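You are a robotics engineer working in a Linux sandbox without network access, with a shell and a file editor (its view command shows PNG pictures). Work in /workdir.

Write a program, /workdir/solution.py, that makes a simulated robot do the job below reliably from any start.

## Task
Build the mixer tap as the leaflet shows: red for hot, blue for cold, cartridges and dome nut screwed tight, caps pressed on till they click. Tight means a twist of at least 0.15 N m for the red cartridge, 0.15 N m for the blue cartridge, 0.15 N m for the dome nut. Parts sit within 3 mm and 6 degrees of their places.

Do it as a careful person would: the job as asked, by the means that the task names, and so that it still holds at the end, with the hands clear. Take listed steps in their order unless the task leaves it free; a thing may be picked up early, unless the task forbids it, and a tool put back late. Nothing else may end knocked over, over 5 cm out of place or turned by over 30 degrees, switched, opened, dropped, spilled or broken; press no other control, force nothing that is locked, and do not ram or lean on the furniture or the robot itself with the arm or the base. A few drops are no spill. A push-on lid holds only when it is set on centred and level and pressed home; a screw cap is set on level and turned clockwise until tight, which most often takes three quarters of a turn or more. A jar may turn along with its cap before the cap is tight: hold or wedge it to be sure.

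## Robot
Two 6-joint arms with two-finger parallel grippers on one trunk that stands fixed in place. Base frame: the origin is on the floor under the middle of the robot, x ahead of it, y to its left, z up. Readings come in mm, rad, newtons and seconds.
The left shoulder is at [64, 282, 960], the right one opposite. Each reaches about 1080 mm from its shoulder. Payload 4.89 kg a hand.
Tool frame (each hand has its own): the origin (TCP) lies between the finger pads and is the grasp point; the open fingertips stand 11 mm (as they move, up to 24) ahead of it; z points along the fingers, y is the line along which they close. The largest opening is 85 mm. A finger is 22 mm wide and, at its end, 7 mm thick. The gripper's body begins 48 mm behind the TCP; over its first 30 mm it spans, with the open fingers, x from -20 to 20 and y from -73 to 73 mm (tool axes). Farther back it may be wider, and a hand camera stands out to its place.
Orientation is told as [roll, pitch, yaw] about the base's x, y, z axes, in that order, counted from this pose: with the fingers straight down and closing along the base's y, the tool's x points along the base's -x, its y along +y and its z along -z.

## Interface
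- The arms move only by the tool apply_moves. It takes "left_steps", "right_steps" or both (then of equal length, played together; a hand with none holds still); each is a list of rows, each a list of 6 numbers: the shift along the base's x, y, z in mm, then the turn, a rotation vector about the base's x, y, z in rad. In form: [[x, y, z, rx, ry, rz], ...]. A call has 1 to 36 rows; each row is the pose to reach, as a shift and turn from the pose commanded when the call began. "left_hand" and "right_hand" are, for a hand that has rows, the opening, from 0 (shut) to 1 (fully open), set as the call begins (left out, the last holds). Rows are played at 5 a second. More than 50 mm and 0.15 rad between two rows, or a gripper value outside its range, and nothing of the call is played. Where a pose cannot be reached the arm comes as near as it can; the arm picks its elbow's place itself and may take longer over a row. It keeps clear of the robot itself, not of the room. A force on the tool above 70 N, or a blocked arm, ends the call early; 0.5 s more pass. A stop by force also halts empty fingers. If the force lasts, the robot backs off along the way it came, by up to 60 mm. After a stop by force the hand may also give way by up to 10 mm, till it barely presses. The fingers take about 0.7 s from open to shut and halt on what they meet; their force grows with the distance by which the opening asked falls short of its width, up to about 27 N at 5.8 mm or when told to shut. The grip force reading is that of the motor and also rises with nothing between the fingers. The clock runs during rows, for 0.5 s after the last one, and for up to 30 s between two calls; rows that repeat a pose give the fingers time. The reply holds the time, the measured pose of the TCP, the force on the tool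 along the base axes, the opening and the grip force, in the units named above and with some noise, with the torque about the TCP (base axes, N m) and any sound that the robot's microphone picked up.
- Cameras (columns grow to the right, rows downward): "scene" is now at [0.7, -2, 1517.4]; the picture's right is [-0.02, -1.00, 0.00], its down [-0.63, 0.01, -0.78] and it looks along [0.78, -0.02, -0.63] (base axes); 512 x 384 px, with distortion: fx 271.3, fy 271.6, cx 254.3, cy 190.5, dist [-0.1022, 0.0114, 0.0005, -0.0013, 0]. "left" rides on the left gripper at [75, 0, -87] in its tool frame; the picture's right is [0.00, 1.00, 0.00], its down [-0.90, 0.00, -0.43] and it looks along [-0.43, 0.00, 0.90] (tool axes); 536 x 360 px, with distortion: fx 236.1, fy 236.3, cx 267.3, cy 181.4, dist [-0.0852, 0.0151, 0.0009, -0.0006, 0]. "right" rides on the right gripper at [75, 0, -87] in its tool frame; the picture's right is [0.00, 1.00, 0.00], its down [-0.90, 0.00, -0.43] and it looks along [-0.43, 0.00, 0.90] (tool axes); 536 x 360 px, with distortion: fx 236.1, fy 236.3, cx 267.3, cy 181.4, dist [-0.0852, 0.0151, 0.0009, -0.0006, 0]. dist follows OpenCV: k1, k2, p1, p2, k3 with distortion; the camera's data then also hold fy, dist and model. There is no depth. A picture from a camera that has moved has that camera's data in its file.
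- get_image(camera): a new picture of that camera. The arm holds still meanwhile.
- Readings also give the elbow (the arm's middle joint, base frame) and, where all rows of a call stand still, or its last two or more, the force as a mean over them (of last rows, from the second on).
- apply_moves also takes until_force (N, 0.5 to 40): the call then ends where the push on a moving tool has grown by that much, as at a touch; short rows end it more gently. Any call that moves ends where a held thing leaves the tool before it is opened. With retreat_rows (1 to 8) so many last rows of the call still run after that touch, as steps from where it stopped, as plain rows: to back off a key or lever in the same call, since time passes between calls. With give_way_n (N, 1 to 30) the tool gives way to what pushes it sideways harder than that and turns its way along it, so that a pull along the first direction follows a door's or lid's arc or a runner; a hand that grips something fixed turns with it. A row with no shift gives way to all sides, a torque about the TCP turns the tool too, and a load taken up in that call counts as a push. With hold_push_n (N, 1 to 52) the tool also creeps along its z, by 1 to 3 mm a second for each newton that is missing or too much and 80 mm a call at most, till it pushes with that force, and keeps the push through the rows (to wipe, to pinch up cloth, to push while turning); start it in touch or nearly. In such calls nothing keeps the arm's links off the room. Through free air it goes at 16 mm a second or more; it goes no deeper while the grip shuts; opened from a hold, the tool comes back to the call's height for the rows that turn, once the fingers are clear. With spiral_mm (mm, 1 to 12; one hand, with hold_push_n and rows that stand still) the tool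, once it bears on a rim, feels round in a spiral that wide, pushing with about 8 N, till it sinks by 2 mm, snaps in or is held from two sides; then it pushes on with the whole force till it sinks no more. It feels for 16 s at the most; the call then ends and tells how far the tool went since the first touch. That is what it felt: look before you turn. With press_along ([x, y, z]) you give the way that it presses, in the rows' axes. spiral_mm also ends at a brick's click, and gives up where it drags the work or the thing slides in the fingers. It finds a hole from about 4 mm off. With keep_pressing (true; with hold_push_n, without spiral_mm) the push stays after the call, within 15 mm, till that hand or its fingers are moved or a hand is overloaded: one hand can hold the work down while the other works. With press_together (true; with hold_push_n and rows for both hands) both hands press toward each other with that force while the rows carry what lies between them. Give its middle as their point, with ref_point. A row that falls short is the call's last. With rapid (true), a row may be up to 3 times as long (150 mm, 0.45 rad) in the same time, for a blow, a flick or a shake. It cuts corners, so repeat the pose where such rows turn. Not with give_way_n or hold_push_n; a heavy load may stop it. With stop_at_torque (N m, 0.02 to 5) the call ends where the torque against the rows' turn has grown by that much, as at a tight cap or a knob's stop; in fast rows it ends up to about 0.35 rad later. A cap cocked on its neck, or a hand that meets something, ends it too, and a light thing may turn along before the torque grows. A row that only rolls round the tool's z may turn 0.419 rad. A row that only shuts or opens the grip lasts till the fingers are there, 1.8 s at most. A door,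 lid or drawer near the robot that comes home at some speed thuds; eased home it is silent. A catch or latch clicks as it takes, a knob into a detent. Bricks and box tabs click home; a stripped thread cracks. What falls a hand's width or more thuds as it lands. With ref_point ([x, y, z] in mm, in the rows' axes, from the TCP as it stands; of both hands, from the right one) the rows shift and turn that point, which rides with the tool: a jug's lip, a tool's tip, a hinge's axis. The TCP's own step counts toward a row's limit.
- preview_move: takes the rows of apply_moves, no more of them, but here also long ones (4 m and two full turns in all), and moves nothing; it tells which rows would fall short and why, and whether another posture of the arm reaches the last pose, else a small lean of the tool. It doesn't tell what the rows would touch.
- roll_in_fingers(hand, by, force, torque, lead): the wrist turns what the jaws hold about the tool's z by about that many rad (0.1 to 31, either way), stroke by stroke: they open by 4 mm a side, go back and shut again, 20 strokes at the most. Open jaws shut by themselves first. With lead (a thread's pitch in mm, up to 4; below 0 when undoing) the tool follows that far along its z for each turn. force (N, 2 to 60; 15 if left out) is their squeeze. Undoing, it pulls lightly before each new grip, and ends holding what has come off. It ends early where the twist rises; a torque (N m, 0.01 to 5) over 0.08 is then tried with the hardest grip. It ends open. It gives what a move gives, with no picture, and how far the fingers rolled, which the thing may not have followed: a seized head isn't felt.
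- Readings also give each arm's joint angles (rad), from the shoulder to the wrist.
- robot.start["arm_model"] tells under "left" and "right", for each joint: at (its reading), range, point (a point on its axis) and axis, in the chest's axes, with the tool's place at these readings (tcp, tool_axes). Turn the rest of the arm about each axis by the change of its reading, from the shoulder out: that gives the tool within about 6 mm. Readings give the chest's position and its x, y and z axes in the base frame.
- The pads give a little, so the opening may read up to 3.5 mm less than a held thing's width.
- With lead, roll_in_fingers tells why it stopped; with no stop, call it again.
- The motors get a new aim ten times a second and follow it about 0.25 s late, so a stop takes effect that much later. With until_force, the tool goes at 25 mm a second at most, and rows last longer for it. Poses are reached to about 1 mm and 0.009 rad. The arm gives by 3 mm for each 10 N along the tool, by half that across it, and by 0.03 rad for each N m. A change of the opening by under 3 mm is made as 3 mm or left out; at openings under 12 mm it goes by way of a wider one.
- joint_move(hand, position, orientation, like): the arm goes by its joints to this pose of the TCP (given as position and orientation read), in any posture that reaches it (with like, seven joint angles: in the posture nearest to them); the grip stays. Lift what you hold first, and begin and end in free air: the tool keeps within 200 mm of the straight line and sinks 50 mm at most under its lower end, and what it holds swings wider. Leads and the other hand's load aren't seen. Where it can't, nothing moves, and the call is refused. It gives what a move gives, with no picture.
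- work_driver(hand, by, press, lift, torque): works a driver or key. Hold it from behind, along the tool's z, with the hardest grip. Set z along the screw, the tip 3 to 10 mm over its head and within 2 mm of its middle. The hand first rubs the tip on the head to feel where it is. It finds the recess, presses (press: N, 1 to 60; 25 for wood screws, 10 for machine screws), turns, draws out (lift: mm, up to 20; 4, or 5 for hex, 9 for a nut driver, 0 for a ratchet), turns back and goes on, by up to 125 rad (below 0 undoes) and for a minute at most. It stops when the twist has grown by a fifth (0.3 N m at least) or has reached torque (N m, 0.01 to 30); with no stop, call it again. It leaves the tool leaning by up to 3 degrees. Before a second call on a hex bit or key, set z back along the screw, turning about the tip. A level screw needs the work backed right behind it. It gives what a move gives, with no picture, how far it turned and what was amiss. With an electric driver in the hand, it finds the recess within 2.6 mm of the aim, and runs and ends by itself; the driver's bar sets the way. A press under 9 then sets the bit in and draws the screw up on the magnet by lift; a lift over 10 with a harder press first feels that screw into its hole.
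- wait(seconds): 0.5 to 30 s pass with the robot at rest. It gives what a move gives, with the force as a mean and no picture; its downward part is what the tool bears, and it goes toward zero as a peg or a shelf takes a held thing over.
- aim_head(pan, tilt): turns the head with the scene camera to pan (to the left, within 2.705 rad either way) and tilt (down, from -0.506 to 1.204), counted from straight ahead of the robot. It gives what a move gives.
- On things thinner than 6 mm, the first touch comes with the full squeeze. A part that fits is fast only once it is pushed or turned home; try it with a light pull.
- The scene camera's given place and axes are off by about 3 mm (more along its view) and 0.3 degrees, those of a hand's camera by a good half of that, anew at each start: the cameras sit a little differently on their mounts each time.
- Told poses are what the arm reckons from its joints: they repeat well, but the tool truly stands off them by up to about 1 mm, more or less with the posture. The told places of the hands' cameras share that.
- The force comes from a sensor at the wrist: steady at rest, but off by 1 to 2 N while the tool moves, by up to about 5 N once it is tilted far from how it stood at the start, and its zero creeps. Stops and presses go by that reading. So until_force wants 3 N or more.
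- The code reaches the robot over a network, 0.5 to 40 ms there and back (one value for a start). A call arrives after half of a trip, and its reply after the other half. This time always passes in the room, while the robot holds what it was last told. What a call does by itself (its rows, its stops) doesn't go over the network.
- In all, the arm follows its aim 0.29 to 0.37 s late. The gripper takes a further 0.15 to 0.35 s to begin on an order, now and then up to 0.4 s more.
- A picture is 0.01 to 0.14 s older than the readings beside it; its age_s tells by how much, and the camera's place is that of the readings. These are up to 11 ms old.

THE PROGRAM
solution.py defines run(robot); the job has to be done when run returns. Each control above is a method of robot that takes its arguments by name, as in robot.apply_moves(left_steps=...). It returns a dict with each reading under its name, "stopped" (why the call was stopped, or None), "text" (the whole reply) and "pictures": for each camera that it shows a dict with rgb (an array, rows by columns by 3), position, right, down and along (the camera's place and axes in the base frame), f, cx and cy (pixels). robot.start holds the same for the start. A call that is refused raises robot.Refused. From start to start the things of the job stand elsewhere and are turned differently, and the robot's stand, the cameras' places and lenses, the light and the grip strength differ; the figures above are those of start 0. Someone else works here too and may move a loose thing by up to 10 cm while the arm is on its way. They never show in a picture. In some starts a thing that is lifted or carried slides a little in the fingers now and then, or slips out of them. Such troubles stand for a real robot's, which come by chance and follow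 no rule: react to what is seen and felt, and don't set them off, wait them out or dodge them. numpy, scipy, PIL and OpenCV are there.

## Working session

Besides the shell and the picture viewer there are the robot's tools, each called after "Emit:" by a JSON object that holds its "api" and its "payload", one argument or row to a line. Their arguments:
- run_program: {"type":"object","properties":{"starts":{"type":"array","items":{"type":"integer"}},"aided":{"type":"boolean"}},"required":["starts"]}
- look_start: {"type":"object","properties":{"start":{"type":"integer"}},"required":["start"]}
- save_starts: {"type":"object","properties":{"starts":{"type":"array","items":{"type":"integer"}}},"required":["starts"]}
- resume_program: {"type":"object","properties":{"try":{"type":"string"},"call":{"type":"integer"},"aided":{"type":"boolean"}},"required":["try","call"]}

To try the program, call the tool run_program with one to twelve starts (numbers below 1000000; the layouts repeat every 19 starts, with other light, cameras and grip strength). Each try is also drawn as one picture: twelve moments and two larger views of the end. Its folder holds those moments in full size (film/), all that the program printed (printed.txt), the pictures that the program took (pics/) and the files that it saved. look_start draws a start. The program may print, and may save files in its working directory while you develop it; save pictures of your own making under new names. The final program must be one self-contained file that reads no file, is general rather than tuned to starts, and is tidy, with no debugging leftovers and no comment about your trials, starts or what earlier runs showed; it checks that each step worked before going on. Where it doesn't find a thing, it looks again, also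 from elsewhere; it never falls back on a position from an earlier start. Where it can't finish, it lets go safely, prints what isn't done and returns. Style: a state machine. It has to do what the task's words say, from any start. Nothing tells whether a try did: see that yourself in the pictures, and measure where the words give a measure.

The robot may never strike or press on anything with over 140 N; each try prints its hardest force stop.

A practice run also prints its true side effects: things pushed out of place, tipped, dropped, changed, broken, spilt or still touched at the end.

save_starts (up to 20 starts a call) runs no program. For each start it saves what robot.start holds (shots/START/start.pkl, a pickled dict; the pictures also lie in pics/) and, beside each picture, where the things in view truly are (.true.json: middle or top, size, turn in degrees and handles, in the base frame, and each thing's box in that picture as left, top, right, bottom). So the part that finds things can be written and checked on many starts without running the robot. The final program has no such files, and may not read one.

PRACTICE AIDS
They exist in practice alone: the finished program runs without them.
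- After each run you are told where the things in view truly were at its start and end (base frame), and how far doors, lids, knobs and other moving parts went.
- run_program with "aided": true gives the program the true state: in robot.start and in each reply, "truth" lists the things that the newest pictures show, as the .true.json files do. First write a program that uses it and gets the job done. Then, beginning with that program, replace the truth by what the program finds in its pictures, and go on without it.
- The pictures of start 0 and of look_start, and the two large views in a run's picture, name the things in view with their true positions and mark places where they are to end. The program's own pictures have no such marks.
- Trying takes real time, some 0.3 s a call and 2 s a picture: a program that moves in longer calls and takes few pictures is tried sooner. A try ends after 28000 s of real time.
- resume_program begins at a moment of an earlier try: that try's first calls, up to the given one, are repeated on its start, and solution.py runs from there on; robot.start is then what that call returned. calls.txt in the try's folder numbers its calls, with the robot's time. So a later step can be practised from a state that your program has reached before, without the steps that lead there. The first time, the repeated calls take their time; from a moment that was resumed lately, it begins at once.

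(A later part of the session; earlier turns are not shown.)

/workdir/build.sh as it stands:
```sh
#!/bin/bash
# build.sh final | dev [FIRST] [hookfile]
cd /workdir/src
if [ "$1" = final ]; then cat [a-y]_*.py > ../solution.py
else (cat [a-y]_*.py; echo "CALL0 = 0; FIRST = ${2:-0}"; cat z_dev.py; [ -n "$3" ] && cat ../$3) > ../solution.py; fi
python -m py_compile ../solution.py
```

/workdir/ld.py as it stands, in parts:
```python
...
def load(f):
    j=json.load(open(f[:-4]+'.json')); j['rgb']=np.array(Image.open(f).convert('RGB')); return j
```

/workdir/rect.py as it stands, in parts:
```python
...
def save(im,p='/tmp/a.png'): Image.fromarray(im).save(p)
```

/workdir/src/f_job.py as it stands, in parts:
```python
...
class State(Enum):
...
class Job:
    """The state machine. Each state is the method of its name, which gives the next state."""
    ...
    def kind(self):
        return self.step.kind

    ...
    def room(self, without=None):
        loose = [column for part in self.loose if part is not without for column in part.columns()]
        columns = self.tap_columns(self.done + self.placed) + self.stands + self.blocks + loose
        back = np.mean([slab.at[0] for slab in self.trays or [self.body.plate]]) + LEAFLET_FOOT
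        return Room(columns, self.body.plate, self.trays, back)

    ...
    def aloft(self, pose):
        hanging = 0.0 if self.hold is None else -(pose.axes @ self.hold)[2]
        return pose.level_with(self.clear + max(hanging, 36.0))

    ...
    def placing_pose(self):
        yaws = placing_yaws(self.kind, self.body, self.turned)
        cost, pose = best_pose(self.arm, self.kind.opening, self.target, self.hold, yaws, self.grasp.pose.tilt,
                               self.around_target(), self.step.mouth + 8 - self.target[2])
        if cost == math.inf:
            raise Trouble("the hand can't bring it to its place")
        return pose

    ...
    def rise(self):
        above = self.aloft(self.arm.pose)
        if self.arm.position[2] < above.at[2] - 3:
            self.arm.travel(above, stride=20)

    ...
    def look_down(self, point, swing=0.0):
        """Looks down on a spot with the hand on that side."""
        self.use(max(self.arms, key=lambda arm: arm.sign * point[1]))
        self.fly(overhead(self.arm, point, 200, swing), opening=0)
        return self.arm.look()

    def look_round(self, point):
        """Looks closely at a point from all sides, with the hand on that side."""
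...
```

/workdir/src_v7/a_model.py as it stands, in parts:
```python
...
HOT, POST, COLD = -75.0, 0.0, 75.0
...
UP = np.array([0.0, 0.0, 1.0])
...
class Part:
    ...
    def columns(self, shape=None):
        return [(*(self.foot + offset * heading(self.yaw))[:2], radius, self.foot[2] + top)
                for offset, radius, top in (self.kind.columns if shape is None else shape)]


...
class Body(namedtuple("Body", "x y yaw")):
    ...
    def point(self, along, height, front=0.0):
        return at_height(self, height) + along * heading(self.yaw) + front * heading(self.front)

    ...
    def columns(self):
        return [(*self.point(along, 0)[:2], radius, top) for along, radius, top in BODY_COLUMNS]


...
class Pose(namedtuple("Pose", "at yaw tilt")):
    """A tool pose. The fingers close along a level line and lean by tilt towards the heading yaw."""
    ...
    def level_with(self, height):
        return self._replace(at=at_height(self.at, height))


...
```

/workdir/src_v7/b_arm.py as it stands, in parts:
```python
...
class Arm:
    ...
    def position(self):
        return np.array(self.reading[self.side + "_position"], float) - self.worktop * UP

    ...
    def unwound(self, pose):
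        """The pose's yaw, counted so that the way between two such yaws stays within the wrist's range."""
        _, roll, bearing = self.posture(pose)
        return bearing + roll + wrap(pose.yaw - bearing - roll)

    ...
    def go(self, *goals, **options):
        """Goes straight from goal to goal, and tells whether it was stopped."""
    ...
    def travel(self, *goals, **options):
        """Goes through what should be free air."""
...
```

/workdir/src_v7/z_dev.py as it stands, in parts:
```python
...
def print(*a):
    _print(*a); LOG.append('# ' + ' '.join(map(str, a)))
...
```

```bash
cd /workdir && cat hook_spout.py hook_drop.py hook_real.py mkres.py; cat ld.py ds.py pj.py | head -90
```

```text
def hook(job):
    def grip(self):
        arm, part = self.arm, self.grasp.part
        off, w, z = ((0, 35, 8), (40, 17, 5), (0, 35, 25))[MODE]
        spot = part.foot + off * heading(part.yaw) + z * UP
        pose = holding(spot, tip_edge(w, 0), part.yaw - (MODE == 2) * math.pi / 2, 0.0)
        self.fly(self.aloft(pose), opening=w + 16)
        st = arm.feel(pose, 2.0, 4); z0 = arm.position[2] - pose.at[2]; arm.set_fingers(0); print(st, round(z0, 1), arm.force, round(arm.position[2] - pose.at[2], 1))
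        self.hold = (part.foot - arm.position) @ arm.axes
        arm.feel(pose.raised(40), 4.0, 8)
        out = []
        try:
            for i in range(24):
                arm.travel(pose.raised(120)._replace(at=pose.at + (-60 * (i % 2), 100 * (i % 2), 120), yaw=pose.yaw + 0.8 * (i % 2)))
                if i % 2 == 0:
                    arm.look(); t = [t for t in self.robot.truth if 'spout' in t['name']]
                    if t: out.append((*((np.array(t[0]['centre']) - arm.position - arm.worktop * UP) @ arm.axes).round().astype(int).tolist(), t[0]['tilt']))
        except Slipped: out.append(f'slip{i}')
        print(MODE, arm.opening, [o for k, o in enumerate(out) if k == 0 or isinstance(o, str) or np.abs(np.subtract(o, out[k - 1])).max() > 1], len(out))
        return State.END
    Job.grip = grip
def hook(job):
    import random
    rnd = random.Random(int(abs(job.robot.start['left_position'][0] * 1000 + job.robot.start['right_position'][1] * 77)))
    OUT = SUM['drops'] = []
    def things(name): return [t for t in job.robot.truth or [] if t['name'] == name]
    def carry(self):
        arm = self.arm; CUR['state'] = 'drop'
        name = self.kind.name
        others = [p.foot for p in self.loose if p.kind is self.kind] + [np.array(d['t']['centre']) for d in OUT if d['name'] == name and d['t']]
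        u = rnd.random()
        goal = self.aloft(self.placing_pose())
        try:
            if u < 0.0:
                top = self.aloft(arm.pose)
                arm.travel(top.level_with(arm.position[2] + (top.at[2] - arm.position[2]) * rnd.uniform(0.1, 0.9)), stride=20)
                at = self.foot; arm.go(top, stride=20, opening=self.kind.width + 6)
            else:
                self.rise(); s = arm.pose; f = rnd.uniform(0.1, 0.85)
                y0, y1 = arm.unwound(s), arm.unwound(goal)
                arm.travel(Pose(s.at + f * (goal.at - s.at), y0 + f * (y1 - y0), s.tilt), stride=20)
                at = self.foot; arm.go(goal, stride=rnd.choice((20, 45)), opening=self.kind.width + 6)
        except Slipped: at = self.foot
        self.hold = None
        self.robot.wait(seconds=2)
        def find():
            c = [t for t in things(name) if all(apart(t['centre'], o) > (90 if self.kind is SPOUT else 4) for o in others)]
            return c[0] if c else None
        t = None
        for sw in (-2.0, 0.01, 2.0): self.look_down(at, sw); t = t or find()
        if t is None:
            for a in self.arms: a.park()
            self.robot.get_image(camera='scene'); t = find()
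        OUT.append(dict(name=name, at=at.round().tolist(), u=u, t=t))
        if t and t['centre'][2] > 850 and t['centre'][0] < 900:
            if t['tilt'] > 5 or rnd.random() < 0.4:
                for sw in (2.0, 0.01, -2.0):
                    self.fly(self.aloft(overhead(self.arm, np.array(t['centre']) + [rnd.uniform(-4, 4), rnd.uniform(-4, 4), 0], 200, sw))); self.arm.look()
        if t and t['centre'][2] > 850:
            self.stands += [(*t['centre'][:2], max(t['size']) / 2 if self.kind is not SPOUT else 20, t['foot_top_z'][1] - 860)]
        return nxt(self)
    def nxt(self):
        if self.done == 13:
            for a in self.arms: a.park()
            self.robot.get_image(camera='scene')
            return State.END
        self.done += 1; self.begin_step()
        return State.CHOOSE
    def skip(self):
        self.hold = None; self.rise()
        return nxt(self)
    Job.sight = lambda self: nxt(self) if self.kind is SPOUT else State.APPROACH
    Job.carry = carry; Job.search = skip; Job.give_up = skip; Job.recover = skip; Job.dropped = skip
    tc = Job.tap_columns
    Job.tap_columns = lambda self, steps: self.body.columns() + [(*self.body.point(p, 0)[:2], 4, 108) for p in (HOT, COLD)]
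    def cand(self):
        return [p for p in self.loose if p.kind is self.kind and not self.tried and all(not d['t'] or apart(d['t']['centre'], p.foot) > 15 for d in OUT)]
    Job.candidates = cand
def hook(job):
    """the real job, in which parts are let slip at a random moment of their carrying"""
    import random
    rnd = random.Random(SEED + int(abs(job.robot.start['left_position'][0] * 1000 + job.robot.start['right_position'][1] * 77)))
    OUT = SUM['drops'] = []
    PLAN = {s: [rnd.uniform(0, 1) for _ in range(n)] for s, n in (DROPS(rnd) if callable(DROPS) else DROPS).items()}
    play0, take0, hunt0, inspect0, advance0 = Arm.play, Job.take, Job.hunt, Job.inspect, Job.advance
    FUSE = {}
    def take(self, hold):
        take0(self, hold); FUSE.clear()
        if self.grasp.for_tap and PLAN.get(self.done):
            u = PLAN[self.done].pop()
            # lift, rise, travel, descent
            for share, (state, nth) in ((0.08, ('grip', 0)), (0.25, ('carry', 0)), (0.37, ('carry', 1)), (0.3, ('lower', 0))):
                if u < share: FUSE.update(state=state, nth=nth, f=u / share); break
                u -= share
    def play(self, rows, opening=None, **options):
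        if FUSE and job.hold is not None and CUR['state'] == FUSE['state'] and len(rows) > 2:
            FUSE['nth'] -= 1
            if FUSE['nth'] < 0:
                k = min(int(FUSE['f'] * len(rows)), len(rows) - 2); what = dict(FUSE); FUSE.clear()
                rest = rows[k:k + 2]
                if k:
                    play0(self, rows[:k], opening, **options); base = rows[k - 1]
                    rest = [np.r_[r[:3] - base[:3], (Rotation.from_rotvec(r[3:]) * Rotation.from_rotvec(base[3:]).inv()).as_rotvec()] for r in rest]
                OUT.append(dict(step=job.done, name=job.kind.name, at=job.foot.round().tolist())); print(f"   DROP {job.kind.name} in {what['state']} at {(job.foot - job.target).round()} z{job.foot[2]:.0f}")
                slow = [rest[0] * 0.5, rest[0]] if what['state'] == 'carry' else [rest[0] * 0.1] * 2
                with suppress(Slipped): play0(self, slow, job.kind.width + 7)
                raise Slipped("it was let slip")
        return play0(self, rows, opening, **options)
    def skip(self):
        print('   FAILED', self.kind.name)
        self.free_hand(); self.rise(); self.placed = False
        if self.done == 13: return advance0(self)
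        self.done += 1; self.begin_step()
        return State.CHOOSE
    def advance(self):
        if self.setbacks:
            self.robot.get_image(camera=self.arm.side)
            T = [t for t in self.robot.truth or [] if t['name'] == self.kind.name]; seat = self.body.point(self.step.place, self.step.seat + self.kind.height / 2 + 860)
            t = min(T, key=lambda t: math.dist(t['centre'], seat), default=None)
            print('   DONE', self.kind.name, self.setbacks, t and ((t['centre'] - seat).round().tolist(), t['tilt']))
        return advance0(self)
    def inspect(self):
        leads = list(self.leads); n0 = len(PICS); room = self.room()
        r = inspect0(self)
        if len(PICS) > n0:
            lead = next(l for l in leads if self.tries(l) < 2 * MOST_TRIES and all(math.dist(l, old) > 8 or old is l for old in self.mistaken))
            f = self.fallen; c = f.middle + f.axis * (self.kind.height / 2 - SHAPES[self.kind].middle)
            T = [t for i in range(n0, len(PICS)) for t in PICS[i]['truth'] or [] if t['name'] == self.kind.name]
            t = min(T, key=lambda t: math.dist(np.array(t['centre']) - 860 * UP, c), default=None)
            msg = f"   look {self.kind.name} {c.round()} s{f.score:.2f} lean {math.degrees(math.acos(f.axis[2])):.0f} n{len(PICS) - n0}" + (f" | err {math.dist(np.array(t['centre']) - 860 * UP, c):.1f} tilt {t['tilt']}" if t else '')
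            LOG.append(msg)
            SUM.setdefault('looks', []).append(dict(step=self.done, name=self.kind.name, lead=list(lead), pics=[n0, len(PICS)], cols=np.array(room.columns).tolist(), msg=msg))
        return r
    def hunt(self):
        if len(self.hunted) >= HUNTS: self.hunted += self.unhunted()
        n0 = len(PICS); spot = next(iter(self.unhunted()), None)
        r = hunt0(self)
        if len(PICS) > n0:
            SUM.setdefault('hunts', []).append(dict(step=self.done, name=self.kind.name, spot=list(spot), pics=[n0, len(PICS)], cols=np.array(self.room().columns).tolist()))
            LOG.append(f"   leads {np.round(self.leads).tolist()}")
        return r
    Arm.play, Job.take, Job.give_up, Job.hunt, Job.inspect, Job.advance = play, take, skip, hunt, inspect, advance
    global print
    print = lambda *a: LOG.append('# ' + ' '.join(map(str, a)))
# mkres.py RUN CALL [hookfile]: dev build that goes on from a saved state
import sys,pickle,subprocess,numpy as np
run,n=sys.argv[1],int(sys.argv[2])
S=pickle.load(open(f'/workdir/runs/{run}/state_{n}.pkl','rb'))
def L(x): return np.array(x,float).tolist()
txt=f'''
CALL0 = {n}
def restore(job):
    job.body = Body(*{L(S['body'])}); job.done = {S['done']}; job.stands = {[tuple(L(s)) for s in S['stands']]}
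    job.trays = [Slab(np.array(t[0]), *t[1:]) for t in {[(L(t[0]),*L(t[1:])) for t in S['trays']]}]
    job.loose = [Part(KINDS[k], np.array(f), y, s) for k, f, y, s in {[(k,L(f),float(y),float(s)) for k,f,y,s in S['loose']]}]
    for a, (m, w, g) in zip(job.arms, {[(L(m),float(w),L(g)) for m,w,g in S['arms']]}):
        a.mount, a.gains, a.calibrated = np.array(m), np.array(g), True; a.set_worktop(w)
    job.arm = min(job.arms, key=lambda a: abs(a.position[1]) + a.position[2])
    loc = Job.locate
    def once(self):
        Job.locate = loc; return State.CHOOSE
    Job.locate = once
def hook(job): restore(job)
'''
if sys.argv[3:]: txt+=open('/workdir/'+sys.argv[3]).read()
open('/workdir/hook_tmp.py','w').write(txt)
subprocess.run(['/workdir/build.sh','dev','0','hook_tmp.py'])
import json, glob, os, sys, pickle, math, numpy as np, cv2
from PIL import Image
def src(letters):
    return ''.join(open(f).read() for f in sorted(glob.glob('/workdir/src/[a-y]_*.py')) if os.path.basename(f)[0] in letters)
def load(f):
    j=json.load(open(f[:-4]+'.json')); j['rgb']=np.array(Image.open(f).convert('RGB')); return j
# data set of pictures with truth
from pj import *
exec(src('abcd'))
KINDS = {k.name: k for k in (SEAL, RED_CARTRIDGE, BLUE_CARTRIDGE, COVER, HANDLE, RED_CAP, BLUE_CAP, RING, SPOUT, NUT)}
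def truth_parts(truth,KINDS=KINDS):
    out = []
    for t in truth or []:
        if t['name'] in KINDS:
            k = KINDS[t['name']]; y = math.radians(t.get('yaw', 0)); p = at_height(t['centre'], t['foot_top_z'][0] - 860)
            if k.name=='swivel spout': y -= math.pi / 2; p -= 66 * heading(y); p[2] += 1
            if abs(p[2] - k.rest) < 2: p[2] = k.rest
            q=Part(k, p, y); q.tilt=t.get('tilt',0); out.append(q)
    return out
def entries(runs):
    out=[]
    for r in runs:
        P=[e for e in pics(r) if e['camera']!='scene']
        cal={}
        for e in P:
            if e['state']!='survey' or any(e['mount']): cal[e['camera']]=(e['mount'],e['worktop'])
        for e in P:
            if e['camera'] in cal: e['mount'],e['worktop2']=cal[e['camera']]; out.append(e)
    return out
def view_of(e,V=View): return V(load(e["file"]),e["worktop2"],np.array(e["mount"]),np.array(e.get("gains",[1,1,1])))
RUNS=sorted(r for r in os.listdir('/workdir/runs') if r[:3]>='013' and os.path.exists(f'/workdir/runs/{r}/pics.json'))
def crop(v,p,half,s):
    u=v.project(p); M=np.array([[-s,0,half+s*u[0]],[0,-s,half+s*u[1]]],float)
    im=cv2.warpAffine(v.rgb,M,(2*half,2*half),flags=cv2.INTER_CUBIC).clip(0,255)
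    return (255*(im/255.)**0.7).astype(np.uint8).copy(),M
# helper: list pictures of a run in order with their pics.json entry
from ld import *
import numpy as np
def pics(run):
    d=f'/workdir/runs/{run}'
    J=json.load(open(d+'/pics.json'))
    files=sorted([f for f in os.listdir(d+'/pics') if f.endswith('.png') and not f.startswith('000_')],key=lambda f:int(f.split('_')[0]))
    out=[]; k=0
    for f in files:
        c=json.load(open(d+'/pics/'+f[:-4]+'.json'))
        for i in range(k,len(J)):
            e=J[str(i)]
            if e['camera'] in f and (e['camera']=='scene' or np.linalg.norm(np.array(e['at'])+[0,0,e['worktop']]+np.array(e['axes'])@[75,0,-87]-c['position'])<6):
                e['file']=d+'/pics/'+f; e['i']=i; e['run']=run; out.append(e); k=i+1; break
    return out
```

```bash
cd /workdir && python - <<'E'
from PIL import Image
W=Image.new('RGB',(1608,720))
for i,n in enumerate((481,489,493,496,505,507)): W.paste(Image.open(f'runs/035_start111/pics/{n}_right.png'),(536*(i%3),360*(i//3)))
W.save('/tmp/last.png')
E
```

```text
(no output)
```

View /tmp/last.png

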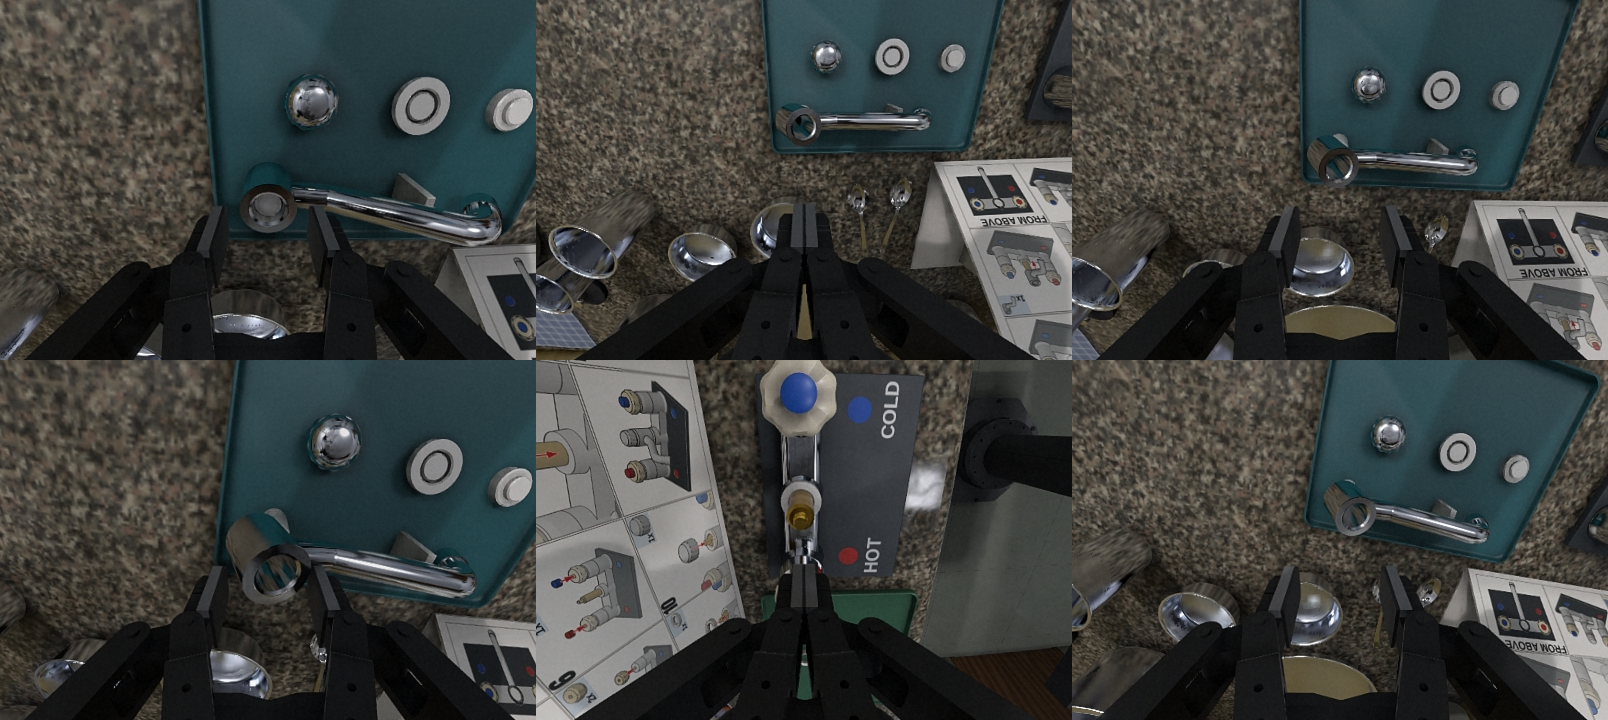

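```bash
cd /workdir && python - <<'E'
import json,glob
t=json.load(open(glob.glob('/workdir/shots/0/pics/*scene*.true.json')[0])); T= t if isinstance(t,list) else t['things']
print([x for x in T if 'spout' in x['name']])
E
cat > hook_sd.py <<'E'
def hook(job):
    """drops the spout, and takes the pictures that a hunt would"""
    import random
    rnd = random.Random(int(abs(job.robot.start['left_position'][0] * 1000 + job.robot.start['right_position'][1] * 77)))
    def carry(self):
        arm = self.arm; CUR['state'] = 'drop'
        goal = self.aloft(self.placing_pose()); u = rnd.random()
        try:
            if u < 0.55:
                top = self.aloft(arm.pose)
                arm.travel(top.level_with(arm.position[2] + (top.at[2] - arm.position[2]) * rnd.uniform(0.2, 0.9)), stride=20)
                at = self.foot; arm.go(top._replace(at=top.at + (rnd.uniform(-15, 5), rnd.uniform(-5, 15), 0)), stride=20, opening=self.kind.width + 7)
            else:
                self.rise(); s = arm.pose; f = rnd.uniform(0.02, 0.85)
                y0, y1 = arm.unwound(s), arm.unwound(goal)
                arm.travel(Pose(s.at + f * (goal.at - s.at) - (40 * min(1, 5 * f), 0, 0), y0 + f * (y1 - y0), s.tilt), stride=20)
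                at = self.foot; arm.go(goal, stride=20, opening=self.kind.width + 7)
        except Slipped: at = self.foot
        self.hold = None
        self.robot.wait(seconds=2)
        CUR['state'] = 'hunt'; t = None
        for sw in (-2.0, 0.01, 2.0):
            self.look_down(at, sw); t = t or next((t for t in self.robot.truth or [] if 'spout' in t['name']), None)
        SUM['drop'] = dict(at=at.tolist(), t=t, cols=np.array(self.room().columns).tolist(), back=self.room().back)
        if t:
            CUR['state'] = 'inspect'
            self.look_round(np.array(t['centre']) - 860 * UP)
        return State.END
    Job.carry = carry
    Job.tap_columns = lambda self, steps: self.body.columns() + [(*self.body.point(p, 0)[:2], 4, 108) for p in (HOT, COLD)]
E
./build.sh dev 11 hook_sd.py
```

```text
[{'name': 'swivel spout', 'centre': [843.0, -339.0, 899.0], 'size': [35.0, 167.0, 70.0], 'yaw': 180.0, 'tilt': 0, 'foot_top_z': [863.0, 934.0], 'box': [312, 170, 353, 187]}]
```

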